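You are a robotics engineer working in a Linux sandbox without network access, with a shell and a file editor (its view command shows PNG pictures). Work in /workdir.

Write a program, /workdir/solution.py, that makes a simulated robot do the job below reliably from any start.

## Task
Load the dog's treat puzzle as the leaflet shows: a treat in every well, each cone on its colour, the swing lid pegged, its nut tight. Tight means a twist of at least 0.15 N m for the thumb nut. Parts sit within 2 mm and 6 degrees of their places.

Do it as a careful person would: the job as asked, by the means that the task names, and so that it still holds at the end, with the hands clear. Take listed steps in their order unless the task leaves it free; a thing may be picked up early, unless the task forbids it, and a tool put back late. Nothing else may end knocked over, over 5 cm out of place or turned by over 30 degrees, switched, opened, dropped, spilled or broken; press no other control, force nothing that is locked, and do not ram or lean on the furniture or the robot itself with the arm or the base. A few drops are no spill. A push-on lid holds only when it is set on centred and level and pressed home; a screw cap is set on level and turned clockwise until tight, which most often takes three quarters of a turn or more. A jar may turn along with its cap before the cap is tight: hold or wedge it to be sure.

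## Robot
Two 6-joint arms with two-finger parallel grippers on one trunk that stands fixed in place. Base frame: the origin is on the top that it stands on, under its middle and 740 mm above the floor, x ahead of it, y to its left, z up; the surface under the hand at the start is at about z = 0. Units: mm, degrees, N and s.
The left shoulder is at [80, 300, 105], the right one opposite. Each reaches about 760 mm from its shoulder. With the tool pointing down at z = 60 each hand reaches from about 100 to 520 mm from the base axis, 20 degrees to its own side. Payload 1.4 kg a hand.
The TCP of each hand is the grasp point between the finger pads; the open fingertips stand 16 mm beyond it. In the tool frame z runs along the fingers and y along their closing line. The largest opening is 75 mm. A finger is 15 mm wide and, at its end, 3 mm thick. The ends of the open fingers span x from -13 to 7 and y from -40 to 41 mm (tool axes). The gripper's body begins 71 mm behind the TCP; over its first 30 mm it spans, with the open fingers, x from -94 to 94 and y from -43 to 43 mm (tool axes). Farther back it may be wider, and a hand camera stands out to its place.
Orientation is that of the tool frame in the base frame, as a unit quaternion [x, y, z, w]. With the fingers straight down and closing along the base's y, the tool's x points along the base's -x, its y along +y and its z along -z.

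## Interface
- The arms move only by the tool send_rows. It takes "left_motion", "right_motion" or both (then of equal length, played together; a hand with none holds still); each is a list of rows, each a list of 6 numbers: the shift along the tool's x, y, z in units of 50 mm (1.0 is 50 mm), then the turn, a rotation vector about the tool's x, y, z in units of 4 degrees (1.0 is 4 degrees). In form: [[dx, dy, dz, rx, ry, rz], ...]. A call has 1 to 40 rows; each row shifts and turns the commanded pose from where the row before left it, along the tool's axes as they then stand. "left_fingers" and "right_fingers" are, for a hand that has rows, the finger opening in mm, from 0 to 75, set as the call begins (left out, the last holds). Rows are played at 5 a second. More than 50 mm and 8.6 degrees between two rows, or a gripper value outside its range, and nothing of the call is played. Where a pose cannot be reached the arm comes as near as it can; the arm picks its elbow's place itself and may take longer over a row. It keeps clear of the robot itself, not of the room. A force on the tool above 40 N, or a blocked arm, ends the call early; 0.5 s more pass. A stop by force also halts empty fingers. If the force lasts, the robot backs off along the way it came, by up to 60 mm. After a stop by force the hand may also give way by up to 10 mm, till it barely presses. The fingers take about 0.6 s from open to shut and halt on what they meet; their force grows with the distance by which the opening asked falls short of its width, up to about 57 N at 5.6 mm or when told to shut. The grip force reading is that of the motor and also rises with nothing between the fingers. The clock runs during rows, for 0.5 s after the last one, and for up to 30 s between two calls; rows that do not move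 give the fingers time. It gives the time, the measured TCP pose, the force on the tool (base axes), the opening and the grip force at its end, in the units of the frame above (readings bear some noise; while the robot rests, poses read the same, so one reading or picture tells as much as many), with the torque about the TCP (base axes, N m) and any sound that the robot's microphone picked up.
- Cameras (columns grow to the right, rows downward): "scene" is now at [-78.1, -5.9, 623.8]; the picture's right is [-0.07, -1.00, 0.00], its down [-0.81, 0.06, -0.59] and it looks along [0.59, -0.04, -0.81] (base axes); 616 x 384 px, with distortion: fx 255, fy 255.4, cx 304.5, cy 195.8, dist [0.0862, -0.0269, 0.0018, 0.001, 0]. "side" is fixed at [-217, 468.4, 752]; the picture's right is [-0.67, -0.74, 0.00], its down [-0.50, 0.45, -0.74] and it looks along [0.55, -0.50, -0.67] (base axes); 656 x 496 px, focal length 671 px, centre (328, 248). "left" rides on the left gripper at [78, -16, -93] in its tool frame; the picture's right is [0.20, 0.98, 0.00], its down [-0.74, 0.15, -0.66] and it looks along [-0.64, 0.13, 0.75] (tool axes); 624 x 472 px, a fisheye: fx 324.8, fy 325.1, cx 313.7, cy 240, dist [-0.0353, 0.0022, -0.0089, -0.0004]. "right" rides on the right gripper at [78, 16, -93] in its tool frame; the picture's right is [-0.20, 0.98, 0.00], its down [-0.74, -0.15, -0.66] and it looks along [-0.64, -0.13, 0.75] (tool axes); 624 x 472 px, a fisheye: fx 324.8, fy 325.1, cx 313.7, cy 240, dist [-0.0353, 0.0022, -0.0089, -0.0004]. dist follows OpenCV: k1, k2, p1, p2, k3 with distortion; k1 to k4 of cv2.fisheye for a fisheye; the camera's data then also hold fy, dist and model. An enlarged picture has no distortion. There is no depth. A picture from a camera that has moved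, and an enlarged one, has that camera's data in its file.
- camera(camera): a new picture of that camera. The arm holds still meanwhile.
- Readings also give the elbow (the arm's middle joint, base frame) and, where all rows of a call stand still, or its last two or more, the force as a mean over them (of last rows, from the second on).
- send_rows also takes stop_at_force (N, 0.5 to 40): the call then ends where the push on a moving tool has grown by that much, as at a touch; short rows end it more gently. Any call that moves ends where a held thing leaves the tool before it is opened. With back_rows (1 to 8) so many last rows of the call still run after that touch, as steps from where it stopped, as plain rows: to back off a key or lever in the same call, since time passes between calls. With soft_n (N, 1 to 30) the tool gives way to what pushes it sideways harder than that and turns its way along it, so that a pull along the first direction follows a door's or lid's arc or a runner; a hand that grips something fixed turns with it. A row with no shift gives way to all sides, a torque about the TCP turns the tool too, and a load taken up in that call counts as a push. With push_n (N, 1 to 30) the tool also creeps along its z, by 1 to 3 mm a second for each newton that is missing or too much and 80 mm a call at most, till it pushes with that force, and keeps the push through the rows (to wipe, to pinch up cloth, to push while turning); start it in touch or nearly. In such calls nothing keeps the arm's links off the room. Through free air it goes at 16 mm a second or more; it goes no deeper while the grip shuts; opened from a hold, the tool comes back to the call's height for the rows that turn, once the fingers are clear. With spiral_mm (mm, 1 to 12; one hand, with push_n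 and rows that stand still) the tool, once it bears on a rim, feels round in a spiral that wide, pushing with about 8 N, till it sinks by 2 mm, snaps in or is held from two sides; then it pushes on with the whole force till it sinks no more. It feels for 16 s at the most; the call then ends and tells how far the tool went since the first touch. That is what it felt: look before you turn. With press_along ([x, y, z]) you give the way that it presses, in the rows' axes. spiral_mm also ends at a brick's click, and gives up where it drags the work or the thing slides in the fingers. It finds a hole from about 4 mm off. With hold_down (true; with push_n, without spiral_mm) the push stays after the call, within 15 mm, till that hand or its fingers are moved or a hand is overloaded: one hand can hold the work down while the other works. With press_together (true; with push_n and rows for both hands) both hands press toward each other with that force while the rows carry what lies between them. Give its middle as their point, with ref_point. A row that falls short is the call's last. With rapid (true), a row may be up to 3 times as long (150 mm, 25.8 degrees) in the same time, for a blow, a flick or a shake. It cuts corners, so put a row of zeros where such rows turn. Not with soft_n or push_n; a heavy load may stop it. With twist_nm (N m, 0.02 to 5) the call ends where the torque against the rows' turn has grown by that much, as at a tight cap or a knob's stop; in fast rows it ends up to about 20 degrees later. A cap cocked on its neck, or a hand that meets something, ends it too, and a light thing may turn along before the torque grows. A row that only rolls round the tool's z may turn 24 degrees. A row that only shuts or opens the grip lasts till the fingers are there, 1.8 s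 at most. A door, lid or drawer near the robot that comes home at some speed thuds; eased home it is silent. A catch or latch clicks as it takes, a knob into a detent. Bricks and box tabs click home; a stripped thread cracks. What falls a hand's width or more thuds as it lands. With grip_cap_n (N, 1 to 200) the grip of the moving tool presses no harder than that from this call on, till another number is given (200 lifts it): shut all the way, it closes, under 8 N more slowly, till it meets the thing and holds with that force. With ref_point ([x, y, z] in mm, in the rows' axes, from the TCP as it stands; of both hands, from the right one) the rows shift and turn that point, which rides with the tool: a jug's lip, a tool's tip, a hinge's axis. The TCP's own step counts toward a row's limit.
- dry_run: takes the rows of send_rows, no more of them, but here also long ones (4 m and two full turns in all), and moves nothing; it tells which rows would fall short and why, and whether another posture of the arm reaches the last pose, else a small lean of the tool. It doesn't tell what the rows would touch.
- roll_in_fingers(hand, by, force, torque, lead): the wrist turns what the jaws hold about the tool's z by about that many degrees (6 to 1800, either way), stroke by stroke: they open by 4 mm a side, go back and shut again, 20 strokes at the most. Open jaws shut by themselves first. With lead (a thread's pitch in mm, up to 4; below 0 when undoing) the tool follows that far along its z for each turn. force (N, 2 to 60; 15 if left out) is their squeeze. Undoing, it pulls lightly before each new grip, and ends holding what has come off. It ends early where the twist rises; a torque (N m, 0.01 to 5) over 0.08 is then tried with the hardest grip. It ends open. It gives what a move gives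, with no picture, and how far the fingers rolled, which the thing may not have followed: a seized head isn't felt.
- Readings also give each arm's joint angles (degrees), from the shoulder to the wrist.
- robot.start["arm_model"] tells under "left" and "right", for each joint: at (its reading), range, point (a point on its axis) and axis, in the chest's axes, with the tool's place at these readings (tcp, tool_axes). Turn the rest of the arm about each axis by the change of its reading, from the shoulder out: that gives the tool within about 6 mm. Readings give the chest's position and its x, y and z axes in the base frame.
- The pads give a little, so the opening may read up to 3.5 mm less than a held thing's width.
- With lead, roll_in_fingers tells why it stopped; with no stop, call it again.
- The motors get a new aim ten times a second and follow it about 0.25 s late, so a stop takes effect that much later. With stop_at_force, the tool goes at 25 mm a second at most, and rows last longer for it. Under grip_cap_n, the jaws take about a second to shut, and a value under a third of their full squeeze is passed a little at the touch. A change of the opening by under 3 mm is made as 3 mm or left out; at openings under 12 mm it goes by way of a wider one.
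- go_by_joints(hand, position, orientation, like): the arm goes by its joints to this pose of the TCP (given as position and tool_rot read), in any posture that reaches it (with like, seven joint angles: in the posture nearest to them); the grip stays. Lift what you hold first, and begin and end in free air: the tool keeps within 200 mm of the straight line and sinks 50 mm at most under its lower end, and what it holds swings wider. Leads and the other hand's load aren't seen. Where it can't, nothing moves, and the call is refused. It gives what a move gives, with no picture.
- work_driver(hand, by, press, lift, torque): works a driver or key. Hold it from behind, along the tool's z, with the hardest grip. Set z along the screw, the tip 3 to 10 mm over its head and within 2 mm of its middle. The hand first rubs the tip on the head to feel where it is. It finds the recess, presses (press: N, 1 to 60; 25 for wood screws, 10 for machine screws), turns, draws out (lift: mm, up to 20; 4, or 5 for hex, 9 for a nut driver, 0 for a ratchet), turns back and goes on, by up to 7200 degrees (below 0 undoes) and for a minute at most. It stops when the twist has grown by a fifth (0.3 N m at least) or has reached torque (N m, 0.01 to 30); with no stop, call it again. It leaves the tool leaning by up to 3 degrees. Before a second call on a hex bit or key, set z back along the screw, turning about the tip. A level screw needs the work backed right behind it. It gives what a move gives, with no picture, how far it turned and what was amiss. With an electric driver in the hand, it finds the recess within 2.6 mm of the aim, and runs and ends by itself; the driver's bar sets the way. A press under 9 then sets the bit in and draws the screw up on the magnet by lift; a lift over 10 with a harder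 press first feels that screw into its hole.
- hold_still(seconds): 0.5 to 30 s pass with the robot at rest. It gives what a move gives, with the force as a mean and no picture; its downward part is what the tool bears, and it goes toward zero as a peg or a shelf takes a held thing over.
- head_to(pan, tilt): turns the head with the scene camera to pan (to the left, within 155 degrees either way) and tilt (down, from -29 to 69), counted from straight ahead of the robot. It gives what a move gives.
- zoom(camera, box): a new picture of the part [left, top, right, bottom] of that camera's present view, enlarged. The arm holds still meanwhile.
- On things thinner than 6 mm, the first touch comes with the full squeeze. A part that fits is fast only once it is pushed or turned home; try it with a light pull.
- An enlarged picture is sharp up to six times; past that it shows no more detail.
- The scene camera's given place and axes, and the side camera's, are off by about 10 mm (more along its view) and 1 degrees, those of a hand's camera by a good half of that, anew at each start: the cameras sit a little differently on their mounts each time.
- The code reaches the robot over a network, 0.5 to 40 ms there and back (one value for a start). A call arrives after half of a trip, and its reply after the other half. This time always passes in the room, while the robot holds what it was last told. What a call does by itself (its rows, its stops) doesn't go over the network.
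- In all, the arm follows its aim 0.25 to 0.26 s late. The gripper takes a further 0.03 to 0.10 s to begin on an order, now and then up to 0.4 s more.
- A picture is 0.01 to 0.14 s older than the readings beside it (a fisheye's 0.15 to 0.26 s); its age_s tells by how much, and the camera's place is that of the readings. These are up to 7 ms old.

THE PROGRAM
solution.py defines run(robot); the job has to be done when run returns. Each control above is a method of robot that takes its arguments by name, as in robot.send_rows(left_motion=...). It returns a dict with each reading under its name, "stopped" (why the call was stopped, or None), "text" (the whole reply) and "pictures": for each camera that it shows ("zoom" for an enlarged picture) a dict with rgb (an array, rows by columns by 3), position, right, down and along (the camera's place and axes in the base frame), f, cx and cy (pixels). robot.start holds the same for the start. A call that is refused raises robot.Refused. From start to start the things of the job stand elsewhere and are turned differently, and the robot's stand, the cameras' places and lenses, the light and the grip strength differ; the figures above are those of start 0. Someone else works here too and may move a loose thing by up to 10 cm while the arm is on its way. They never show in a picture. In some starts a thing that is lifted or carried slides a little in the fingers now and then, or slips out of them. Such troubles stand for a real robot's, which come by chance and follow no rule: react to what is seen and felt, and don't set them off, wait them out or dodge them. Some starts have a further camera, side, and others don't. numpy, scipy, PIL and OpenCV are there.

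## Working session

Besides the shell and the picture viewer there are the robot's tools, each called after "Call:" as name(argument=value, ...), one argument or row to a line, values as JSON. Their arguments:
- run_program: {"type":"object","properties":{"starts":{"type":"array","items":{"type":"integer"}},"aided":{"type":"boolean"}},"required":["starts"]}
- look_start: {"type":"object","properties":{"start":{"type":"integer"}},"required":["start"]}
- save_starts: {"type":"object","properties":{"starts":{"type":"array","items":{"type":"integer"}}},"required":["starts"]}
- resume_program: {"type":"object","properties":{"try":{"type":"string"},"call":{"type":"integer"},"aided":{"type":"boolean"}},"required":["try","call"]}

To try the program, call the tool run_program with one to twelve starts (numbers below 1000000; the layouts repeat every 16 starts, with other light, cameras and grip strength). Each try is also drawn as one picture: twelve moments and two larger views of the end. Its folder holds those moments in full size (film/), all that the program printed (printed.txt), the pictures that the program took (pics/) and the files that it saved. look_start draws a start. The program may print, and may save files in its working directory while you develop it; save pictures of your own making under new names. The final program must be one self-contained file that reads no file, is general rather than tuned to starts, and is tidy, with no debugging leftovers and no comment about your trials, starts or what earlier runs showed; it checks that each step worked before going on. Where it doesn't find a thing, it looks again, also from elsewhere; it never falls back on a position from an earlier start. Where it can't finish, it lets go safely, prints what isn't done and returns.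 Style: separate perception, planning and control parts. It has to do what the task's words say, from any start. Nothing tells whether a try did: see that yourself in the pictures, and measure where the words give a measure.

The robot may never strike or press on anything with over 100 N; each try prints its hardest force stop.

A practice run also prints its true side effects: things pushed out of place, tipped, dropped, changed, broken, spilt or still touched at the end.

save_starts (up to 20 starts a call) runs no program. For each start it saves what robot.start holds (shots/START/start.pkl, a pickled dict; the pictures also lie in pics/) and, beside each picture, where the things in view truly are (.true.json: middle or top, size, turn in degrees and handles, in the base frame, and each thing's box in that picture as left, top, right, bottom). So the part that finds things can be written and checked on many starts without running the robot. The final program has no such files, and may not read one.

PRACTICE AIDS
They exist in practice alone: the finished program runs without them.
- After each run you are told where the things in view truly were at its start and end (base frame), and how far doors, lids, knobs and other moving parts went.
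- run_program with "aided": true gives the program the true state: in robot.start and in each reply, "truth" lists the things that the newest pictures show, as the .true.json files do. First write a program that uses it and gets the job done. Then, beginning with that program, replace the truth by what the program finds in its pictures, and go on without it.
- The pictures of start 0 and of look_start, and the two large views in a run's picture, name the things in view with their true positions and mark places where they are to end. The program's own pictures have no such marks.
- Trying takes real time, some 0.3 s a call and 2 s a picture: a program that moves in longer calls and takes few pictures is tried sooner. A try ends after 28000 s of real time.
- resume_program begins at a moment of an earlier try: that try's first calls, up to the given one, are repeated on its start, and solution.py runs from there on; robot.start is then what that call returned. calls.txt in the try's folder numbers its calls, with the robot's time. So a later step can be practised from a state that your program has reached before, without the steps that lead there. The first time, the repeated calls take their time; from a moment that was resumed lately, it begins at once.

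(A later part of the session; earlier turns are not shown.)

```bash
cd /workdir; cat prog/e_control.py prog/f_lookout.py
```

```text
# ======================================================================================================================
# Control
# ======================================================================================================================

DITHER = np.outer((-1) ** np.arange(12) * np.linspace(1, 0, 12, endpoint=False), [0.7, 0.6, -0.8, 1.0, 1.5, 1.5])
FRICTION_LAG = np.array([0.2, 0.3, 0.15, 0.3, 0.35, 0.3])
MOST_TRIM = 1.5         # by which a joint can sag under its command; beyond that, the command is not what it is taken for
HELD_UP = 3.5           # by which the tool trails its aim when it has met something
BEARING_DOWN = 10.0     # by which the aim lies under the tool to make the soft arm press
PARK_BEARING = 75.0
CAMERA_PLACE = np.array([77.6, -16.1, -93.3])   # in the frame of the left tool


class Setback(Exception):
    """A step did not go as expected; the table has to be looked at again."""


class OutOfReach(Setback):
    """An arm fell short of its aim."""


def box_around(pixels, size, spare):
    low, high = pixels.min(0) - spare, pixels.max(0) + spare
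    middle, half = np.clip((low + high) / 2, 0, size), np.maximum((high - low) / 2, 55)
    return [int(edge) for edge in np.r_[np.maximum(middle - half, 0), np.minimum(middle + half, size)]]


class Arm:
    """Moves one arm to true poses. Its joints sag and stick, so every aim is checked against the readings."""

    def __init__(self, robot, side, table):
        self.robot, self.side, self.table = robot, side, table
        self.model = Kinematics(robot.start, side)
        self.bias = np.zeros(3)                 # to be added to the tool's position as it is read
        self._note(robot.start)
        self.lens = View(robot.start["pictures"][side])
        self.mount = inv(self.reading) @ self.lens.pose
        self.mount[:3, 3] = CAMERA_PLACE * [1, self.model.outward, 1]
        self._refine(self.lens, 1.0)
        self.command, self.trim = self.joints, np.zeros(6)
        self.held, self.hold = None, None       # the kind in the fingers, and its pose in the tool's frame
        self.parked = None

    def _note(self, reply):
        rotation = Rotation.from_quat(reply[self.side + "_tool_rot"]).as_rotvec(degrees=True)
        self.reading = shift(reply[self.side + "_position"] + self.bias) @ turn(rotation)
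        self.joints = self.model.inverse(self.reading)
        self.width = reply[self.side + "_gripper_width"]

    def _refine(self, view, gain):
        """Corrects the reading of the tool by the place of its camera, which is read more truly."""
        error = view.eye - (self.reading @ self.mount)[:3, 3]
        self.bias, self.reading = self.bias + gain * error, shift(error) @ self.reading
        self.joints = self.model.inverse(self.reading)

    @property
    def pose(self):
        return self.model.pose(self.joints)

    @property
    def points(self):
        load = [] if self.held is None else [apply(self.hold, self.held.points[::4])]
        return np.vstack([hand_points(self.width), *load])

    # --------------------------------------------------------------------------------------------------------- moving

    def _rows(self, path):
        poses = self.model.forward(np.vstack([self.command, path]))
        steps = inv(poses[:-1]) @ poses[1:]
        return np.c_[steps[:, :3, 3] / 50, rotation_of(steps) / 4]

    def _send(self, rows, opening=None, **options):
        if opening is not None:
            options[self.side + "_fingers"] = float(np.clip(opening, 0, WIDEST))
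        reply = self.robot.send_rows(**{self.side + "_motion": rows.tolist()}, **options)
        self.parked = None
        self._note(reply)
        return reply

    def play(self, path, **options):
        """Commands the joint angles, one to a row. True if that ended at a torque given among the options."""
        for start in range(0, len(path), 40):
            part = path[start:start + 40]
            reply = self._send(self._rows(part), **options)
            self.command = part[-1]
            if reply["stopped"] or "out of reach" in reply["text"]:
                self.command, self.trim = self.joints, np.zeros(6)
                if "torque" in str(reply["stopped"]):
                    return True
                if reply["stopped"]:
                    raise Setback(f"the {self.side} arm was stopped: {reply['stopped']}")
                raise OutOfReach(f"the {self.side} arm fell short of its aim")
        return False

    def follow(self, joints, step=28.0, swing=6.0, **options):
        """Passes through the joint angles in rows of at most step mm and swing degrees, and comes to rest."""
        way = np.vstack([self.command, joints + self.trim])
        rows = self._rows(way[1:])
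        lengths = [norm(rows[:, :3]) * 50 / step, norm(rows[:, 3:]) * 4 / swing, abs(np.diff(way, axis=0)).max(1) / 7]
        run = np.r_[0, np.cumsum(np.max(lengths, 0) + 1e-6)]
        at = np.linspace(0, run[-1], int(run[-1]) + 2)[1:]
        return self.play(np.array([np.interp(np.r_[at, at[-1]], run, column) for column in way.T]).T, **options)

    def line(self, pose, step=12.0):
        """Goes straight to the pose, leading each joint by as much as its friction holds it back."""
        first = self.model.pose(self.command - self.trim)
        joints = self.model.joints(between(first, pose, 2 + int(norm(gap(pose, first)[:3]) / 10)))
        self.follow(joints + FRICTION_LAG * np.clip((joints - self.joints) / 0.6, -1, 1), step)

    def settle(self, pose, within):
        """Comes to rest at the pose. A fading dither shakes the joints out of their friction."""
        aim, trim, above = self.model.joints(pose), self.trim, np.inf
        if norm(gap(pose, self.pose)) > 6:
            self.line(pose)
        for gain in (0.9, 0.6, 0.5, 0.4):
            self.play(aim + self.trim + np.vstack([DITHER, np.zeros((2, 6))]))
            before, above = above, self.pose[2, 3] - pose[2, 3]
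            if above > 1.5 * HELD_UP and abs(above - before) < 2.5:
                self.command, self.trim = self.joints + trim, trim
                raise Setback(f"the {self.side} hand has met something")
            wanted = self.trim + gain * (aim - self.joints)
            self.trim = np.clip(wanted, -MOST_TRIM, MOST_TRIM)
            self.command = self.command - (wanted - self.trim)
            if norm(gap(pose, self.pose)[:3] * [1, 1, 0.5]) < within:
                break

    def lower(self, pose, stage=9.0, free_to=0.0, way=UP):
        """Goes down to the pose in stages, from that way, and gives up where it is held up. Returns the height left.

        A further push tells that from friction. It steers against drift in free air, which ends at free_to above the pose."""
        height, steer = self.pose[2, 3] - pose[2, 3], np.zeros(3)
        for z in np.linspace(height, 0, 2 + int(abs(height) / stage))[1:]:
            aim = shift(z * way / way[2]) @ pose
            self.line(shift(steer) @ aim, step=5.0)
            miss = gap(self.pose, aim)[:3]
            if miss[2] > HELD_UP:
                steer[2] -= 3.0
                self.line(shift(steer) @ aim, step=5.0)
                if self.pose[2, 3] - aim[2, 3] > miss[2] - 1.4:
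                    return z + miss[2]
            if z >= free_to:
                steer[:2] = np.clip(steer[:2] - 0.8 * miss[:2], -1.5, 1.5)
        return self.pose[2, 3] - pose[2, 3]

    def rise(self, straight=0.0, tries_left=3):
        """Goes up by so much without turning, and on to travelling height."""
        try:
            if straight:
                self.line(eased(self.model, shift(straight * UP) @ self.pose[None])[0], step=7.0)
            top = eased(self.model, self.pose[None], self.points)[0]
            if top[2, 3] > self.pose[2, 3] + 3:
                self.follow(self._slope(self.pose, top))
        except OutOfReach:
            if not (tries_left and self._edge_away()):
                raise
            self.rise(tries_left=tries_left - 1)

    def _edge_away(self):
        """Draws the hand slantwise up and away from the robot's body; False if no way is free."""
        ways = unit(lathed([(1, 2), (1, 1), (2, 1)], 8))
        for way in ways[np.argsort(ways @ self.pose[:3, 2])]:
            path = self.model.joints(shift(np.outer([10, 20, 30], way)) @ self.pose)
            if self._reaches(path):
                self.follow(path, step=7.0)
                return True
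        return False

    def _reaches(self, path):
        return "fall short" not in self.robot.dry_run(**{self.side + "_motion": self._rows(path + self.trim).tolist()})["text"]

    def _slope(self, first, last):
        return self.model.joints(eased(self.model, between(first, last, 6)))

    def _route(self, pose):
        ends = eased(self.model, np.array([self.pose, pose]), self.points)
        return plan_crossing(self.model, *ends, self.points, self.table.walls())

    def cross(self, pose, **options):
        """Goes at travelling height to the pose, or to above it."""
        self.rise()
        self.follow(self._route(pose), **options)
        if abs(self.command - self.trim - self.joints).max() > MOST_TRIM:
            self.command = self.joints + self.trim

    def hover(self, pose, within):
        """Crosses to the pose, comes down to it and settles there."""
        self.cross(pose)
        self.follow(self._slope(self.pose, pose), step=16.0)
        self.settle(eased(self.model, pose[None])[0], within)

    def choose(self, tools, cost, purpose, before=lambda tool: tool):
        """The index of the most promising tool pose to which the robot's own body leaves a way, if possible with some to spare."""
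        for spare, index in product((4.0, 0.0), by_promise(tools, cost)):
            tool = tools[index]
            route = self._route(before(tool))
            slope = self._slope(self.model.pose(route[-1]), before(tool))
            ends = shift(np.outer([0, spare], unit((self.model.base - tool[:3, 3]) * [1, 1, 0]))) @ tool
            if self._reaches(np.vstack([route[::-1 - len(route) // 30][::-1], slope, self.model.joints(ends)])):
                return index
        raise Setback(f"the {self.side} arm has no way to {purpose}")

    def park(self, bearing=PARK_BEARING):
        if self.parked != bearing:
            self.cross(self.model.polar(bearing * self.model.outward, 240, 195.0, tilt=10.0))
            self.parked = bearing

    # -------------------------------------------------------------------------------------------------------- fingers

    def set_fingers(self, opening, rows=3, **options):
        self.play(np.tile(self.command, (rows, 1)), opening=opening, **options)

    def grip(self, kind, hold):
        self.set_fingers(0, rows=3 + max(3, int((self.width - kind.width) / 3)), grip_cap_n=kind.squeeze)
        self.held, self.hold = kind, hold
        if not self.holding():
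            self.let_go(JAW_PLAY)
            raise Setback(f"the fingers did not close on the {kind.name}")

    def holding(self):
        return self.held is not None and -6 < self.width - self.held.width < 4.5

    def let_go(self, play):
        kind, self.held = self.held, None
        self.set_fingers(max(self.width, kind.width) + 2 * play)

    def feel_in(self, radius):
        """Presses down and searches in a spiral for the way in."""
        self._send(np.zeros((3, 6)), push_n=6, spiral_mm=radius, press_along=(-UP @ self.pose[:3, :3]).tolist())
        self.command = self.joints + self.trim

    def _nearest(self, poses):
        return norm(rotation_of(inv(self.pose) @ poses)).argmin()

    def twist(self, stroke, torque, swing):
        """Turns on through a stroke, bearing down so that the work does not turn along. True if the torque is reached."""
        pressing = shift(0, 0, -BEARING_DOWN) @ stroke[self._nearest(stroke):]
        self.line(pressing[0], step=4.0)
        if self.follow(self.model.joints(pressing), swing=swing, twist_nm=torque):
            return True
        self.line(stroke[-1], step=4.0)
        return False

    def turn_back(self, stroke):
        self.follow(self.model.joints(stroke[self._nearest(stroke)::-1]), swing=7.0)
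        self.settle(stroke[0], within=1.2)

    # --------------------------------------------------------------------------------------------------------- camera

    def raw_look(self, points=None):
        """A picture with its pose as the robot reads it; enlarged, if points are given that it is to show."""
        if points is None:
            view = View(self.robot.camera(camera=self.side)["pictures"][self.side])
        else:
            pixels = self.lens.pixels(apply(self.lens.pose @ inv(self.pose @ self.mount @ self.model.camera_slip), points))
            view = View(self.robot.zoom(camera=self.side, box=box_around(pixels, self.lens.size, 25))["pictures"]["zoom"])
        self._refine(view, 0.25)
        return view

    def look(self, points=None):
        """The same with its true pose."""
        view = self.raw_look(points)
        view.pose = self.model.camera(self.joints, view.pose)
        return view

    def hidden(self, view, load=True):
        """The mask of what the fingers, and what they hold, cover in a picture."""
        solids = [apply(self.pose, finger(side, self.width)[k:k + 18]) for side in (-1, 1) for k in (0, 12, 24)]
        if load and self.held is not None:
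            solids += [apply(self.pose @ self.hold, solid) for solid in self.held.solids]
        return view.cover(solids, grow=round(0.8 * view.scale(self.pose[:3, 3])))


class Body:
    """The two arms, of which one works at a time, and the head."""

    def __init__(self, robot, table):
        self.robot = robot
        self.arms = {side: Arm(robot, side, table) for side in ("left", "right")}
        self.models = {side: arm.model for side, arm in self.arms.items()}
        self.head_lens, self.head_error = None, np.eye(4)

    def use(self, side):
        """That arm, with the other one out of its way."""
        for other, arm in self.arms.items():
            if other != side and arm.parked != PARK_BEARING:
                arm.park()
        return self.arms[side]

    def nearest_arm(self, point):
        return self.use(min(self.models, key=lambda side: self.models[side].radius(point)))

    def park(self, bearing=PARK_BEARING):
        for arm in sorted(self.arms.values(), key=lambda arm: arm.parked is not None):
            arm.park(bearing)

    def face_table(self):
        self.robot.head_to(pan=0, tilt=62)

    def look(self, points=None):
        """A picture of the head's camera; enlarged, if points are given that it is to show."""
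        if points is None:
            view = self.head_lens = View(self.robot.camera(camera="scene")["pictures"]["scene"])
        else:
            box = box_around(self.head_lens.pixels(points), self.head_lens.size, 0)
            view = View(self.robot.zoom(camera="scene", box=box)["pictures"]["zoom"])
        view.pose = self.head_error @ view.pose
        return view


# ======================================================================================================================
# Looking: where perception and control together keep the map of the table up to date
# ======================================================================================================================

TABLE_BOX = (-60, 760, -640, 660)
BOARD_BOX = (40, 600, -400, 450)
TILES = [[[x, y, 0] for x in xs for y in ys] for xs in ((-30, 300), (220, 560)) for ys in ((-620, -130), (-240, 260), (150, 640))]


class Lookout:
    def __init__(self, body, table):
        self.body, self.table = body, table

    def get_bearings(self, first_view):
        """Brings both arms and the head's camera into one frame, by way of the board."""
        body, table = self.body, self.table
        table.feet = [model.base for model in body.models.values()]
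        table.board = search_board(first_view, BOARD_BOX)
        table.leaflet, table.trays = search_furniture(first_view, TABLE_BOX, table.board)
        body.face_table()
        seen = self.board_from_head()
        for _ in range(4):
            boards = [self.calibrate(body.use(side)) for side in body.arms]
            before, seen = seen, self.board_from_head()
            if norm(gap(seen, before)[[0, 1, 5]]) < 6:
                break
        else:
            raise Setback("the board does not stay still")
        table.board = between(*boards, 2)[0]
        for model, board in zip(body.models.values(), boards):
            model.stand = table.board @ inv(board) @ model.stand
        table.feet = [apply(model.stand, model.base) for model in body.models.values()]
        body.head_error = table.board @ inv(seen)
        table.leaflet, table.trays = search_furniture(body.look(), TABLE_BOX, table.board)

    def calibrate(self, arm):
        """Finds the errors of an arm and its camera from its latest looks at the board, once these agree."""
        table, sightings, views, poses = self.table, [], [], []
        for _ in range(4 * SIGHTINGS):
            poses = poses or list(plan_sightings(arm.model, arm.lens, arm.mount, table))
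            pose = eased(arm.model, poses.pop()[None], arm.points)[0]
            arm.cross(pose, opening=WIDEST)
            arm.settle(pose, within=10)
            view = arm.raw_look()
            views.append(view)
            seen = locate_board(view, table.board, UNKNOWN)
            if seen is None:
                continue
            if norm(gap(seen, table.board)[:2]) > 45:
                poses, sightings = [], []
            table.board = levelled(seen)
            sightings.append((arm.joints, view.pose, inv(view.pose) @ seen))
            if len(sightings) >= SIGHTINGS:
                tip_rays = view.rays(find_fingertips(views, arm.mount)) @ view.pose[:3, :3]
                board, misfit = arm.model.calibrate(sightings[-SIGHTINGS:], tip_rays)
                if misfit < 2:
                    return board
        raise Setback(f"the {arm.side} camera could not be calibrated on the board")

    # ------------------------------------------------------------------------------------------------ the whole table

    def board_from_head(self):
        self.body.park()
        for attempt in range(4):
            view = self.body.look()
            rough = search_board(view, BOARD_BOX) if attempt % 2 else self.table.board
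            view = self.body.look(apply(rough, [[x, y, 0] for x in (-150, 150) for y in (-105, 105)]))
            seen = locate_board(view, rough, UNKNOWN, cargo=self.table.cargo())
            if seen is not None:
                return seen
        raise Setback("the board is not in sight")

    def survey(self):
        """Maps the loose things anew."""
        self.table.board, self.table.loose = levelled(self.board_from_head()), []
        self.look_over_table()

    def search(self):
        """Looks for what the survey has missed: with the arms elsewhere, and with the hands' cameras."""
        self.body.park(15.0)
        self.look_over_table()
        for side in self.body.arms:
            arm = self.body.use(side)
            for pose in plan_search(arm.model):
                arm.cross(pose, opening=WIDEST)
                self.take_stock(arm.look())

    def look_over_table(self):
        self.take_stock(self.body.look(), [LID])
        for tile in TILES:
            self.take_stock(self.body.look(tile))

    def take_stock(self, view, kinds=PARTS):
        for kind in kinds:
            for readings in find_parts(view, kind, self.table.level):
                agreement, pose = readings[0]
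                self.table.note(Thing(kind, pose, 12 * max(0.0, 0.75 - agreement)))

    # ---------------------------------------------------------------------------------------------- from close at hand

    def see_board(self, arm):
        """A picture of the hand's camera and the board's pose in it."""
        view = arm.look()
        board = locate_board(view, self.table.board, ON_LEVEL, arm.hidden(view), self.table.cargo())
        if board is None:
            raise Setback("the board is not where it was")
        self.table.board = levelled(board)
        return view, board

    def find_thing(self, arm, thing):
        """Makes out how a thing lies that the map has only roughly."""
        view, kind = arm.look(), thing.kind
        guesses = [(0.6, thing.pose)]
        for readings in find_parts(view, kind, self.table.level):
            if norm((Thing(kind, readings[0][1]).middle - thing.middle)[:2]) < 22:
                guesses += [reading for lean in kind.rests
                            for reading in [r for r in readings if abs(lean_of(r[1]) - lean) < 1][:2]]
        guesses = [pose for _, pose in sorted(guesses, key=lambda reading: -reading[0])]
        view = view if kind is LID else arm.look(apply(guesses[0], kind.points))
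        self._update(thing, locate_resting(view, kind, guesses, arm.hidden(view)), 25)
        thing.pose = lifted(view, thing)

    def see_thing(self, arm, thing):
        """Measures the pose of a thing that lies just under the hand."""
        view = arm.look(None if thing.kind is LID else thing.points)
        self._update(thing, locate_resting(view, thing.kind, [thing.pose], arm.hidden(view)), 8)

    @staticmethod
    def _update(thing, pose, within):
        if pose is None or norm((Thing(thing.kind, pose).middle - thing.middle)[:2]) > within:
            raise Setback(f"the {thing.kind.name} is not where it was seen")
        thing.pose = aligned(thing.kind, pose, thing.pose)

    def see_load(self, arm):
        """Measures how the part lies in the fingers."""
        kind = arm.held
        if not arm.holding():
            raise Setback(f"the {kind.name} has slipped out of the fingers")
        view = arm.look(None if kind is LID else apply(arm.pose @ arm.hold, kind.points))
        expected = arm.pose @ arm.hold
        pose = locate_held(view, kind, expected, arm.pose @ shift(0, 0, FINGERTIP - BITE), arm.hidden(view, load=False))
        if pose is None:
            raise Setback(f"the {kind.name} cannot be made out in the fingers")
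        arm.hold = inv(arm.pose) @ aligned(kind, pose, expected)

    def see_place(self, arm, place):
        """The pose of a place at the level of the board, and how far its mouth is off that."""
        view, board = self.see_board(arm)
        return place.pose(board, 0), lid_offset(view, place, board, arm.hidden(view)) if place.kind is PEG else np.zeros(3)

    def inspect(self, arm, place):
        """Whether the place, which the hand is above, holds its part as it should."""
        view, board = self.see_board(arm)
        kind, home = place.kind, place.pose(board)
        if kind is not LID:
            view = arm.look(apply(home, np.vstack([kind.body.points, kind.body.points + 12 * UP])))
        if kind is TREAT:
            return well_is_filled(view, place, board)
        pose = locate_placed(view, place, board, arm.hidden(view))
        return pose is not None and place.holds(aligned(kind, pose, home), board)
```

```bash
cd /workdir; cat prog/g_job.py; cat devtail.py
```

```text
# ======================================================================================================================
# The job
# ======================================================================================================================

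HOVER = 4.5         # of a part over its place while the camera centres it
OVERSHOOT = 1.5     # by which the aim lies under a part's seat
FLEX = 1.2          # by which a hand that presses reads lower than it is
SPIRALS = (4, 5, 6)     # radii within which a part feels for its way in, one after the other
SNUG, TIGHT = 0.25, 0.6     # N m at which the nut has met the spacer, and to which it is then drawn up
SETBACKS = 8        # in a row, after which a step is given up


class Job:
    def __init__(self, robot):
        self.robot, self.troubles = robot, (Setback, robot.Refused)
        self.steps = leaflet_steps()
        self.table = Table(sum(self.steps, []))
        self.body = Body(robot, self.table)
        self.lookout = Lookout(self.body, self.table)

    # --------------------------------------------------------------------------------------------------------- taking

    def choose_grasp(self, arm, move):
        """The tool's pose in the frame of the thing."""
        thing = move.thing
        options, cost = ways_to_take(arm.model, self.table, thing)
        purpose = f"take the {thing.kind.name}"
        return options[arm.choose(thing.pose @ options, cost + move.onward[:, None], purpose, partial(approach, thing))]

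    def take(self, arm, move):
        """Takes the thing; False if it turns out to lie otherwise than the move was planned for."""
        thing, kind, lean = move.thing, move.thing.kind, lean_of(move.thing.pose)
        self.table.letdowns.append((arm.side, thing))
        plain = arm.model.radius(thing.middle) >= NEAR_FOOT and not thing.doubt
        look = thing.pose @ self.choose_grasp(arm, move) if plain else plan_look(arm.model, thing.middle)
        arm.cross(look, opening=kind.width + 2 * JAW_PLAY)
        self.lookout.find_thing(arm, thing)
        if abs(lean_of(thing.pose) - lean) > 30:
            return False
        grasp = self.choose_grasp(arm, move)
        arm.hover(approach(thing, thing.pose @ grasp), within=2)
        self.lookout.see_thing(arm, thing)
        tool = thing.pose @ grasp
        if arm.lower(tool, stage=12, way=-tool[:3, 2]) > 1.5 * HELD_UP:
            raise Setback(f"the fingers met something beside the {kind.name}")
        hold = inv(arm.pose) @ thing.pose
        hold[1, 3] = -hold[1, 2] * kind.waist
        arm.grip(kind, hold)
        self.table.remove(thing)
        arm.rise(straight=40 if self.table.level(thing.middle) >= BOARD_TOP else 22)
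        return True

    # -------------------------------------------------------------------------------------------------------- placing

    def choose_heading(self, arm, place):
        """How the load is to be turned at its place. The nut needs room to turn on from there."""
        turns = headings(place.kind)
        cost = rate_placing(arm.model, self.table, place, turns @ inv(arm.hold))
        if place.thread:
            cost = cost + sum(weight * np.isinf(np.roll(cost, steps)) for steps, weight in ((1, 4), (2, 1)))
        tools = place.pose(self.table.board, place.release) @ turns @ inv(arm.hold)
        return turns[arm.choose(tools, cost, f"bring the {place.kind.name} to its place")]

    def bring(self, arm, place):
        """Carries the load to just over the mouth of its place.

        Returns the tool's pose with the load at the level of the board, and how far the mouth is off that."""
        for _ in range(3):
            heading, board, hold = self.choose_heading(arm, place), self.table.board, arm.hold
            arm.cross(place.pose(board, place.entry) @ heading @ inv(hold))
            self.lookout.see_load(arm)
            target, aside = self.lookout.see_place(arm, place)
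            if norm(gap(self.table.board, board)) < 10 and norm(gap(arm.hold, hold)) < 6:
                break
        for attempt in range(7):
            aim = shift(aside + (place.entry + HOVER) * UP) @ target @ heading @ inv(arm.hold)
            miss = gap(aim @ arm.hold, arm.pose @ arm.hold)[:3]
            if attempt and norm(miss * [1, 1, 0.2]) < place.leeway + 0.1 * (attempt - 1):
                break
            if attempt == 0 or norm(miss) > 8:
                arm.hover(aim, within=1.2)
            else:
                arm.settle(aim, within=0.8)
            self.lookout.see_load(arm)
            target = place.pose(self.lookout.see_board(arm)[1], 0)
        return target @ heading @ inv(arm.hold), aside

    def insert(self, arm, place, tool, aside):
        """Lowers the load into its place, feeling for the way where it is held up."""
        depth = place.entry - place.release
        if norm(aside) > 1.2:
            if arm.lower(shift(aside + (place.entry - 7) * UP) @ tool, free_to=7) > HELD_UP:
                raise Setback("the peg missed the hole in the lid")
            arm.line(shift((place.entry - 7) * UP) @ tool, step=2.0)
        home = shift(0, 0, place.release - OVERSHOOT) @ tool
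        left, limit = arm.lower(home, free_to=depth + OVERSHOOT) - OVERSHOOT, min(depth / 2, 0.6 * HELD_UP)
        for radius in SPIRALS:
            if left > limit:
                arm.feel_in(radius)
                left = arm.lower(shift(*gap(arm.pose, home)[:2], 0) @ home, free_to=np.inf) - OVERSHOOT
                limit = min(depth / 2 - FLEX, HELD_UP)
        if left > limit or norm(gap(arm.pose, home)[:2]) > max(SPIRALS) + 1:
            raise Setback(f"the {place.kind.name} does not go into its place")

    def start_thread(self, arm, place):
        nut = place.pose(self.table.board)
        nut[:3, 3] = (arm.pose @ arm.hold)[:3, 3]
        stroke = plan_stroke(arm.model, self.table, place, inv(nut) @ arm.pose)
        if len(stroke):
            arm.twist(nut @ stroke, SNUG, swing=4.0)

    def put(self, arm, place):
        kind = place.kind
        for tries_left in (2, 1, 0):
            try:
                tool, aside = self.bring(arm, place)
                if kind is not TREAT:
                    self.insert(arm, place, tool, aside)
                break
            except Setback:
                if not tries_left or not arm.holding():
                    raise
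                self.withdraw(arm)
        try:
            if place.thread:
                self.start_thread(arm, place)
        finally:
            arm.let_go(NUT_PLAY if place.thread else 3.0)
        self.withdraw(arm)
        place.filled = self.lookout.inspect(arm, place)
        if not place.filled:
            raise Setback(f"the {kind.name} does not sit in its place")

    def tighten(self, place):
        """Screws the nut down stroke by stroke till it meets the spacer, and draws it up."""
        home = replace(place, seat=place.seat - place.thread, thread=0.0)
        side, stroke = plan_tightening(self.body.models, self.table, home)
        if len(stroke) < 5:
            raise Setback("no arm can turn the thumb nut")
        arm, above = self.body.use(side), shift(0, 0, place.thread + NUT.height + 4)
        arm.cross(above @ home.pose(self.table.board) @ stroke[0], opening=NUT.width + 2 * NUT_PLAY)
        for _ in range(2):
            arm.hover(above @ home.pose(self.lookout.see_board(arm)[1]) @ stroke[0], within=1.5)
        if arm.lower(home.pose(self.table.board) @ stroke[0], stage=12) > HELD_UP:
            raise Setback("the fingers met something beside the thumb nut")
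        for _ in range(0, int(360 * (place.thread / THREAD_PITCH + 2)), STROKE_STEP * (len(stroke) - 1)):
            nut = home.pose(self.lookout.see_board(arm)[1])
            arm.turn_back(nut @ stroke)
            arm.grip(NUT, inv(arm.pose) @ nut)
            try:
                tight = arm.twist(nut @ stroke, SNUG, swing=6.0) and arm.twist(nut @ stroke, TIGHT, swing=1.5)
            finally:
                arm.let_go(NUT_PLAY)
            if tight:
                break
        self.withdraw(arm)
        if not tight or not self.lookout.inspect(arm, home):
            raise Setback("the thumb nut is not tight")
        place.seat, place.thread = home.seat, home.thread

    @staticmethod
    def withdraw(arm):
        """Goes straight up till the hand and its load are free of whatever they may be in or around."""
        arm.rise(straight=np.clip(TRAVEL_HEIGHT - 5 - apply(arm.pose, arm.points)[:, 2].min(), 0, 45))

    def set_down(self, arm, spots):
        """Sets the load down on the first of the spots that suits the arm."""
        kind = arm.held
        with suppress(Setback):
            self.lookout.see_load(arm)
        tools, cost = rate_setting_down(arm.model, self.table, kind, arm.hold, spots)
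        tool = tools[arm.choose(tools, cost, f"set the {kind.name} down")]
        arm.hover(shift(0, 0, 14) @ tool, within=2)
        arm.lower(shift(0, 0, -OVERSHOOT) @ tool)
        self.table.loose.append(Thing(kind, arm.pose @ arm.hold))
        arm.let_go(3.0)
        self.withdraw(arm)

    # ------------------------------------------------------------------------------------------------------ the whole

    def advance(self, places):
        """Makes one move toward filling one of the places."""
        move = plan_move(self.body.models, self.table, places)
        if move is None or self.table.distrust(move.side, move.thing) > 4.5:
            self.lookout.search()
            move = plan_move(self.body.models, self.table, places)
        if move is None:
            raise Setback(f"no {places[0].kind.name} is in sight and in reach")
        arm = self.body.use(move.side)
        if not self.take(arm, move):
            return
        if move.spot is None:
            self.put(arm, move.place)
        else:
            self.set_down(arm, [move.spot])

    def free_hands(self):
        for arm in self.body.arms.values():
            if arm.parked is None:
                arm.held = arm.held if arm.holding() else None
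                self.withdraw(arm)
            if arm.held is not None:
                self.set_down(arm, free_spots(self.table, arm.held))

    def recover(self, places):
        """Empties the hands and looks at everything again. What is seen at one of the places may have fallen in."""
        self.free_hands()
        self.lookout.survey()
        for place in places:
            thing = self.table.thing_at(place)
            if thing is not None:
                arm = self.body.nearest_arm(thing.middle)
                arm.cross(plan_look(arm.model, thing.middle), opening=WIDEST)
                place.filled = self.lookout.inspect(arm, place)
                thing.pose = place.pose(self.table.board)
                if place.filled:
                    self.table.loose.remove(thing)

    def do_step(self, step):
        setbacks, troubled = 0, False
        while places := [place for place in step if not place.done]:
            try:
                if troubled:
                    self.recover(places)
                elif places[0].filled:
                    self.tighten(places[0])
                else:
                    self.advance(places)
                troubled = False
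            except self.troubles:
                setbacks, troubled = setbacks + 1, True
                if setbacks >= SETBACKS + len(step) - len(places):
                    raise

    def prepare(self):
        for tries_left in (2, 1, 0):
            try:
                self.lookout.get_bearings(View(self.robot.start["pictures"]["scene"]))
                return self.lookout.survey()
            except self.troubles:
                if not tries_left:
                    raise

    def work(self):
        for step in self.steps:
            self.do_step(step)

    def leave(self):
        """Sets down what a hand still holds, if need be straight below it, and takes the hands out of the way."""
        for arm in self.body.arms.values():
            if arm.held is not None:
                with suppress(*self.troubles):
                    self.free_hands()
            with suppress(*self.troubles):
                if arm.held is not None:
                    arm.lower(shift(0, 0, -apply(arm.pose, arm.points)[:, 2].min()) @ arm.pose)
                    arm.let_go(3.0)
                    self.withdraw(arm)
        with suppress(*self.troubles):
            self.body.park()

    def report(self):
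        undone = [f"{place.kind.name} {'not tight' if place.filled else 'not in its place'}"
                  for place in self.table.places if not place.done]
        print("Not done: " + ", ".join(undone) + "." if undone else "The puzzle is loaded.")


def run(robot):
    job = Job(robot)
    try:
        job.prepare()
        job.work()
    except job.troubles as trouble:
        print(f"Giving up: {trouble}.")
    finally:
        job.leave()
        job.report()


# ---- development tracing (not part of the final program)
import zlib as _zl, pickle as _pk, time as _tm, traceback as _tb
np.set_printoptions(precision=1, suppress=True, linewidth=200)
_LOG = open('trace.txt', 'w'); _S = dict(n=0, t=0, calls=0, fits=[], job=None)
def _log(*a): print('[%d %.0fs]' % (_S['calls'], _S['t']), *a, file=_LOG, flush=True)
class _Spy:
    def __init__(s, r): s._r = r; s.start = r.start; s.Refused = r.Refused
    def __getattr__(s, k):
        def call(**kw):
            r = getattr(s._r, k)(**kw); _S['calls'] += 1; _S['t'] = r.get('time_s', _S['t'])
            if k == 'send_rows': _S['reply'] = r
            if 'sound' in r['text'] or 'heard' in r['text']: _log('SOUND', [l for l in r['text'].split('\n') if 'sound' in l or 'heard' in l])
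            if r.get('truth'): _S['truth'] = r['truth']
            if r.get('stopped') or k in ('roll_in_fingers',) or 'spiral_mm' in kw or any(w in r['text'] for w in ('short', 'itself', 'of reach')):
                _log(k, '|', ' '.join(l for l in r['text'].split('\n') if not l.startswith(('left_', 'right_', 'chest', 'head', 'time')))[:500])
            return r
        return call
_vi = View.__init__
def _vinit(s, p): _vi(s, p); s.call = _S['calls']
View.__init__ = _vinit
def _wrap(owner, name, show):
    f = getattr(owner, name) if owner else globals()[name]
    def g(*a, **k):
        out = f(*a, **k)
        m = show(out, *a, **k)
        if m is not None: _log(name, m)
        return out
    setattr(owner, name, g) if owner else globals().__setitem__(name, g)
def _fit(out, view, kind, guess, spread, reach, hidden=None, pivot=None):
    _S['last'] = _S.get('last', [])[-30:] + [out]; _S['nfit'] = _S.get('nfit', 0) + 1
    _S['fits'].append(dict(call=view.call, cam=view.pose, kind=kind.name, nsolids=len(kind.solids), guess=guess, pose=out.pose, share=out.share, edges=out.edges, spread=spread, reach=reach, pivot=pivot,
                           hidden=None if hidden is None else _zl.compress(np.packbits(hidden).tobytes())))
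def _q(pose):
    n = _S.pop('nfit', 1); f = [x for x in _S['last'] if x.pose is pose] or [max(_S['last'][-n:], key=lambda x: x.merit)]
    return '%sq=%.2f/%d/%d' % ('NONE ' if pose is None else '', f[0].share, f[0].edges, n)
def _g(k, o, g): return '' if o is None else gap(aligned(k, o, g), g)
_wrap(None, 'fit', _fit)
_wrap(None, 'locate_board', lambda o, v, g, *a, **k: '%s %s' % (_q(o), '' if o is None else gap(o, g)))
_wrap(None, 'locate_resting', lambda o, v, k, g, *a, **kw: '%s %s %s at %s lean %s' % (k.name, _q(o), _g(k, o, g[0]), o is not None and o[:3, 3], o is not None and round(lean_of(o))))
_wrap(None, 'locate_held', lambda o, v, k, g, p, *a: '%s %s %s' % (k.name, _q(o), '' if o is None else _g(k, inv(p) @ o, inv(p) @ g)))
_wrap(None, 'locate_placed', lambda o, v, p, b, *a: '%s %s %s' % (p.kind.name, _q(o), '' if o is None else _g(p.kind, inv(b) @ o, p.pose(np.eye(4)))))
def _well(o, v, p, b):
    m, r, a = (v.cover([apply(p.pose(b, 0), lathed([(WELL_RADIUS + more, 0)]))]) for more in (0, 1.5, 4.5)); im = cv2.GaussianBlur(v.image, (0, 0), 1); br = im[..., 0] > 1.3 * im[..., 2] + 5
    c = np.argwhere(m & (br > .5))[:, ::-1]
    return '%.2f %.3f off %s' % (br[m].mean(), br[a & ~r].mean(), len(c) and (v.on_level(c.mean(0), BOARD_TOP - 8.5) - p.pose(b)[:3, 3])[:2])
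_wrap(None, 'well_is_filled', _well)
_wrap(None, 'lid_offset', lambda o, *a: '%s %s' % (o, _q(1)))
_wrap(None, 'plan_move', lambda m, *a: m and '==== %s %s from %s to %s cost %.1f' % (m.side, m.thing.kind.name, m.thing.pose[:3, 3], m.place.xy if m.spot is None else m.spot[:3, 3], m.cost))
_wrap(Kinematics, 'calibrate', lambda o, s, *a: 'misfit %.2f board %s %.1f dq %s slip %s stand %s' % (o[1], o[0][:3, 3], yaw_of(o[0]), s.offsets, gap(s.camera_slip, np.eye(4)), gap(s.stand, np.eye(4))))
_wrap(Arm, 'settle', lambda o, s, p, within=0: '%s trim %s' % (gap(p, s.pose), s.trim) if within < 5 else None)
_wrap(Arm, 'lower', lambda o, s, p, **k: 'left %.1f %s' % (o, gap(p, s.pose)[:2]))
_wrap(Arm, 'grip', lambda o, s, k, h: 'width %.1f hold %s tilt %.0f q %s' % (s.width, h[:3, 3], 180 - lean_of(s.pose), s.joints.round()))
def _stock(o, s, *a): return ' '.join('%s(%.0f,%.0f|%.1f%s)' % (t.kind.name, *t.middle[:2], t.doubt, '' if lean_of(t.pose) < 5 else '|L%d' % lean_of(t.pose)) for t in s.table.loose)
_wrap(Lookout, 'survey', _stock); _wrap(Lookout, 'search', _stock)
_wrap(Lookout, 'inspect', lambda o, *a: str(o))
_wrap(Lookout, 'get_bearings', lambda o, s, *a: 'board %s %.1f trays %s leaflet %s err %s' % (s.table.board[:2, 3], yaw_of(s.table.board), [t[:2, 3].tolist() for t in s.table.trays], s.table.leaflet[:2, 3], gap(s.body.head_error, np.eye(4))))
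_si = Setback.__init__
def _sinit(s, *a): _si(s, *a); _log('SETBACK', *a)
Setback.__init__ = _sinit
_ji = Job.__init__
def _jinit(s, r): _ji(s, r); _S['job'] = s
Job.__init__ = _jinit
import io as _io, base64 as _b64, zlib as _zl
_KINDS = {k.name: k for k in PARTS + (BOARD,)}
class _Out(_pk.Pickler):
    def persistent_id(s, o):
        if isinstance(o, Kind): return ('kind', o.name)
        if isinstance(o, _Spy): return ('robot', 0)
        if _S['job'] is not None and o is _S['job'].troubles: return ('big', (1,))
        if isinstance(o, np.ndarray) and o.size > 100000: return ('big', o.shape)
        if isinstance(o, type) and globals().get(o.__name__) is o and o.__module__ == Job.__module__: return ('class', o.__name__)
def _save(job):
    b = _io.BytesIO(); _Out(b).dump((job, _S['calls'])); open('ck_%d.pkl' % _S['calls'], 'wb').write(b.getvalue())
def _restore(robot, data):
    class In(_pk.Unpickler):
        def persistent_load(s, p): return _KINDS[p[1]] if p[0] == 'kind' else robot if p[0] == 'robot' else globals()[p[1]] if p[0] == 'class' else np.zeros(p[1], np.float32)
    job, _S['calls'] = In(_io.BytesIO(data)).load(); _S['job'] = job
    return job
_adv = Job.advance
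def _advance(s, *a, **k): _save(s); return _adv(s, *a, **k)
Job.advance = _advance
_tig = Job.tighten
def _tighten(s, *a): _save(s); return _tig(s, *a)
Job.tighten = _tighten
_wrap(None, 'plan_tightening', lambda o, *a: '==== %s %d deg tilt %.0f' % (o[0], 5 * (len(o[1]) - 1), 180 - lean_of(o[1][0])))
_wrap(Arm, 'twist', lambda o, s, st, torque, swing: '%s %.2f at %d/%d %s F %s M %s' % (o, torque, s._nearest(st), len(st) - 1, gap(st[s._nearest(st)], s.pose), _S['reply'][s.side + '_ft_force'], _S['reply'][s.side + '_moment']))
_RESUME = None
_run = run
def _resumed(robot, job): job.troubles = (Setback, robot.Refused); job.work(); job.leave(); job.report()
def run(robot):
    robot = _Spy(robot)
    try: _resumed(robot, _restore(robot, _zl.decompress(_b64.b64decode(_RESUME)))) if _RESUME else _run(robot)
    except Exception: _log(_tb.format_exc()); print(_tb.format_exc()[-400:])
    finally: _pk.dump(_S['fits'], open('fits.pkl', 'wb'))
```

```bash
cd /workdir; cat tmp/tr.sh; ls runs/045_start29 | head -30; tmp/tr.sh 045_start29 425 700 230 | grep -v -E "settle|locate_board|locate_held" | head -70
```

```text
#!/bin/sh
# tr.sh run from to [width]
awk -v a=$2 -v b=$3 '{n=substr($1,2)+0; if (n>=a && n<=b) print}' runs/$1/trace.txt | cut -c1-${4:-170}
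calls.txt
ck_125.pkl
ck_159.pkl
ck_184.pkl
ck_217.pkl
ck_254.pkl
ck_288.pkl
ck_325.pkl
ck_368.pkl
ck_408.pkl
ck_465.pkl
ck_522.pkl
ck_579.pkl
ck_582.pkl
ck_62.pkl
ck_621.pkl
ck_720.pkl
ck_757.pkl
ck_786.pkl
ck_824.pkl
ck_853.pkl
ck_91.pkl
film
film.png
fits.pkl
pics
printed.txt
solution.py
trace.txt
[451 681s] search thumb nut(142,-268|0.0|L89) thumb nut(120,601|3.3) thumb nut(97,496|3.7|L89) yellow cone(421,221|0.0) green cone(438,153|0.0) red cone(368,336|0.0) spacer(260,531|3.4) spacer(232,464|4.0) peg(253,-12|3.3) peg(472
[451 681s] plan_move ==== left thumb nut from [120.5 601.2   0. ] to (0.0, 36.0) cost 12.3
[455 692s] locate_resting thumb nut NONE q=0.13/17/6  at False lean False
[455 692s] SETBACK the thumb nut is not where it was seen
[465 694s] survey thumb nut(143,-267|0.0|L89) thumb nut(120,600|3.5) thumb nut(96,496|4.0|L89) yellow cone(420,221|0.0) green cone(438,153|0.0) red cone(368,336|0.0)
[465 694s] plan_move ==== left thumb nut from [120.1 599.9   0. ] to (0.0, 36.0) cost 16.9
[508 769s] search thumb nut(143,-267|0.0|L89) thumb nut(120,600|3.5) thumb nut(96,496|4.0|L89) yellow cone(420,221|0.0) green cone(438,153|0.0) red cone(368,336|0.0) spacer(261,522|2.1|L89) spacer(232,464|3.9) peg(252,-12|3.2) peg
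[508 769s] plan_move ==== left thumb nut from [120.1 599.9   0. ] to (0.0, 36.0) cost 16.9
[512 780s] locate_resting thumb nut NONE q=0.11/13/6  at False lean False
[512 780s] SETBACK the thumb nut is not where it was seen
[522 782s] survey thumb nut(142,-268|0.0|L89) thumb nut(120,600|3.5) thumb nut(96,496|3.8|L89) yellow cone(420,221|0.0) green cone(438,153|0.0) red cone(368,336|0.0)
[522 782s] plan_move ==== left thumb nut from [120.2 600.1   0. ] to (0.0, 36.0) cost 20.9
[565 856s] search thumb nut(142,-268|0.0|L89) thumb nut(120,600|3.5) thumb nut(96,496|3.8|L89) yellow cone(420,221|0.0) green cone(438,153|0.0) red cone(368,336|0.0) spacer(260,522|2.2|L89) spacer(231,464|3.9) peg(252,-12|3.1) peg
[565 856s] plan_move ==== left thumb nut from [120.2 600.1   0. ] to (0.0, 36.0) cost 20.9
[569 867s] locate_resting thumb nut NONE q=0.10/13/6  at False lean False
[569 867s] SETBACK the thumb nut is not where it was seen
[579 869s] survey thumb nut(142,-267|0.0|L89) thumb nut(120,600|3.8) thumb nut(96,495|4.1|L89) yellow cone(420,221|0.0) green cone(438,153|0.0) red cone(368,336|0.0)
[579 869s] plan_move ==== right thumb nut from [ 133.2 -262.2   18.5] to (0.0, 36.0) cost 22.2
[582 880s] locate_resting thumb nut q=0.93/121/1 [ 0.5 -0.3  1.9 -0.1  0.  -0.9] at [ 143.8 -271.1    1.9] lean 0
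[582 880s] plan_move ==== right thumb nut from [ 143.8 -271.1    1.9] to (0.0, 36.0) cost 19.0
[585 884s] locate_resting thumb nut q=0.95/125/1 [ 0.4 -0.   1.9  0.   0.   0. ] at [ 144.  -271.4    1.9] lean 0
[590 894s] locate_resting thumb nut q=1.00/130/1 [ 1.8  1.4 -0.6 -0.   0.   0.3] at [ 145.9 -270.     1.3] lean 0
[592 897s] lower left -0.4 [ 0.3 -0.3]
[593 899s] grip width 38.8 hold [-7.3  2.3 22.3] tilt 32 q [ 19.   8. 134.  69.  93.  16.]
[613 926s] lower left 1.5 [-0.1 -0.3]
[616 930s] twist False 0.25 at 2/2 [-0.6  1.7 -0.2  0.8  0.1 -0. ] F [-0.8, -0.3, 0.6] M [0.02, -0.09, 0.03]
[621 934s] locate_placed thumb nut q=0.90/107/3 [ -0.3  -0.    0.1  -0.    0.  -10. ]
[621 934s] inspect True
[621 934s] plan_tightening ==== right 230 deg tilt 0
[634 955s] lower left 0.8 [0.2 0.4]
[638 962s] grip width 38.8 hold [-0.2 -0.1 20.3] tilt 0 q [  45.   21.   91.   67.   89. -109.]
[641 974s] twist False 0.25 at 46/46 [ 0.8 -0.5  1.8 -0.1 -0.1 -0.2] F [-3.2, -0.9, -1.0] M [0.29, -0.41, -0.04]
[646 988s] grip width 38.4 hold [-0.9 -0.3 20.4] tilt 0 q [  45.   21.   91.   68.   89. -109.]
[649 1000s] twist False 0.25 at 46/46 [ 1.1 -1.2  1.4 -0.5 -0.   0.1] F [-1.3, -0.8, 0.0] M [0.17, 0.09, 0.01]
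[654 1014s] grip width 38.8 hold [ 0.8  1.  20.4] tilt 0 q [  45.   21.   91.   68.   89. -108.]
[657 1026s] twist False 0.25 at 46/46 [ 0.6  0.5  1.5  0.   0.1 -0.4] F [-3.0, -1.8, 0.2] M [0.18, -0.27, 0.01]
[662 1040s] grip width 38.8 hold [-0.4 -0.4 20.1] tilt 0 q [  45.   21.   91.   68.   89. -109.]
[665 1052s] twist False 0.25 at 46/46 [ 0.7  0.2  1.9 -0.3  0.2 -0. ] F [-4.3, -2.3, -0.9] M [0.28, -0.42, 0.01]
[671 1070s] grip width 38.1 hold [-0.5  0.3 21.5] tilt 0 q [  45.   21.   91.   68.   89. -108.]
[674 1082s] twist False 0.25 at 46/46 [ 0.2  0.2  0.4 -0.1  0.  -0.1] F [-2.1, -2.7, 0.1] M [0.18, -0.38, -0.03]
[679 1096s] grip width 38.8 hold [-0.7  0.8 19.8] tilt 0 q [  45.   21.   91.   68.   89. -108.]
[682 1108s] twist False 0.25 at 46/46 [ 0.7  0.4  2.  -0.3 -0.1 -0. ] F [-2.3, -1.7, 0.2] M [0.13, -0.23, 0.03]
[687 1122s] grip width 38.8 hold [ 0.1 -0.7 21.1] tilt 0 q [  45.   21.   91.   68.   89. -108.]
[690 1134s] twist False 0.25 at 46/46 [-0.   1.5  0.9 -0.  -0.1  0.1] F [-6.5, -3.9, 0.3] M [0.29, -0.39, -0.01]
[695 1149s] grip width 37.7 hold [ 0.1 -1.1 19.2] tilt 0 q [  45.   21.   91.   68.   88. -108.]
[698 1160s] twist False 0.25 at 46/46 [ 0.3  0.3  1.9  0.   0.2 -0.5] F [-3.3, -1.1, -2.3] M [0.11, -0.33, 0.0]
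```

```bash
cd /workdir; tmp/tr.sh 045_start73 590 680 230 | grep -v -E "locate_board" | head -60; cat runs/045_start29/printed.txt
```

```text
[594 977s] locate_held yellow cone q=0.91/88/1 [-1.3 -0.2 -0.5 -0.1  0.9 -0. ]
[598 983s] settle [ 1.1 -0.2  0.9  0.  -0.1  0.2] trim [-0.4  0.1 -0.7  0.5  0.  -0.1]
[599 983s] locate_held yellow cone q=0.83/81/7 [ 0.1  0.2 -0.1  0.1 -0.   0. ]
[601 987s] settle [ 0.  -0.4  0.6 -0.2 -0.   0.1] trim [-0.4 -0.1 -0.6  0.3 -0.1  0. ]
[602 987s] locate_held yellow cone q=0.85/84/7 [ 0.3  0.1  0.1 -0.   0.1 -0. ]
[605 990s] lower left 0.8 [-0.2  0.1]
[610 994s] locate_placed yellow cone q=0.81/122/1 [ 0.5 -0.1 -0.1  0.  -0.   0. ]
[610 994s] inspect True
[610 994s] plan_move ==== left green cone from [361.3 143.5   4. ] to (75.0, -40.0) cost 2.1
[614 1000s] locate_resting green cone q=0.93/142/1 [-1.1  1.  -1.  -0.  -0.2  0. ] at [361.4 145.8   3. ] lean 0
[618 1006s] settle [-0.1 -0.1 -1.1  0.2  0.1 -0. ] trim [-0.3  0.1 -0.5  0.3  0.   0.1]
[619 1006s] locate_resting green cone q=0.89/134/2 [-0.7 -0.6  0.6 -0.   0.  -0. ] at [360.7 145.1   3.6] lean 0
[623 1011s] lower left 1.3 [-0.2  0.2]
[624 1013s] grip width 42.3 hold [-3.1 -0.  30.1] tilt 10 q [ 35.  32.  86.  70.  97. -31.]
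[626 1016s] SETBACK the left arm has no way to bring the green cone to its place
[626 1016s] SETBACK the left arm has no way to bring the green cone to its place
[626 1016s] SETBACK the left arm has no way to bring the green cone to its place
[627 1016s] locate_held green cone q=0.96/91/1 [-1.   0.  -1.  -0.1 -0.4 -0. ]
[631 1024s] settle [ 0.4  1.2  0.   0.2 -0.1 -0.1] trim [-0.3  0.  -0.4  0.4  0.2  0. ]
[633 1026s] lower left 0.8 [-0.5 -0.2]
[646 1038s] survey green cone(112,-1|0.0)
[646 1038s] plan_move ==== right green cone from [111.9  -0.7   0. ] to (75.0, -40.0) cost 0.3
[650 1045s] locate_resting green cone q=0.84/127/10 [-0.7 -0.9 -1.1  0.   0.  -0. ] at [107.9   0.5  -1.1] lean 0
[654 1051s] settle [ 0.4  0.   0.7  0.   0.2 -0. ] trim [-0.2  0.  -0.2  0.2 -0.2 -0.1]
[655 1051s] locate_resting green cone q=0.91/137/1 [ 0.   0.6  0.3  0.1  0.1 -0. ] at [107.9   1.1  -0.7] lean 0
[659 1056s] lower left 0.8 [ 0.2 -0.4]
[660 1058s] grip width 42.3 hold [ 0.5 -0.  28.8] tilt 0 q [ 80.  19. 103.  57.  90.   6.]
[666 1065s] locate_held green cone q=0.96/84/1 [-0.8  0.2 -1.8 -0.1 -0.2 -0. ]
[670 1070s] settle [ 0.4  0.1  0.5 -0.2 -0.2  0.1] trim [-0.1  0.  -0.2  0.2  0.  -0.1]
[671 1070s] locate_held green cone q=0.89/79/7 [-0.1  0.2 -0.3 -0.1 -0.1  0. ]
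[674 1073s] lower left 1.1 [-0.3 -1. ]
[679 1077s] locate_placed green cone q=0.91/137/1 [-0.3  0.7 -0.1  0.  -0.   0. ]
[679 1077s] inspect True
The puzzle is loaded.
```

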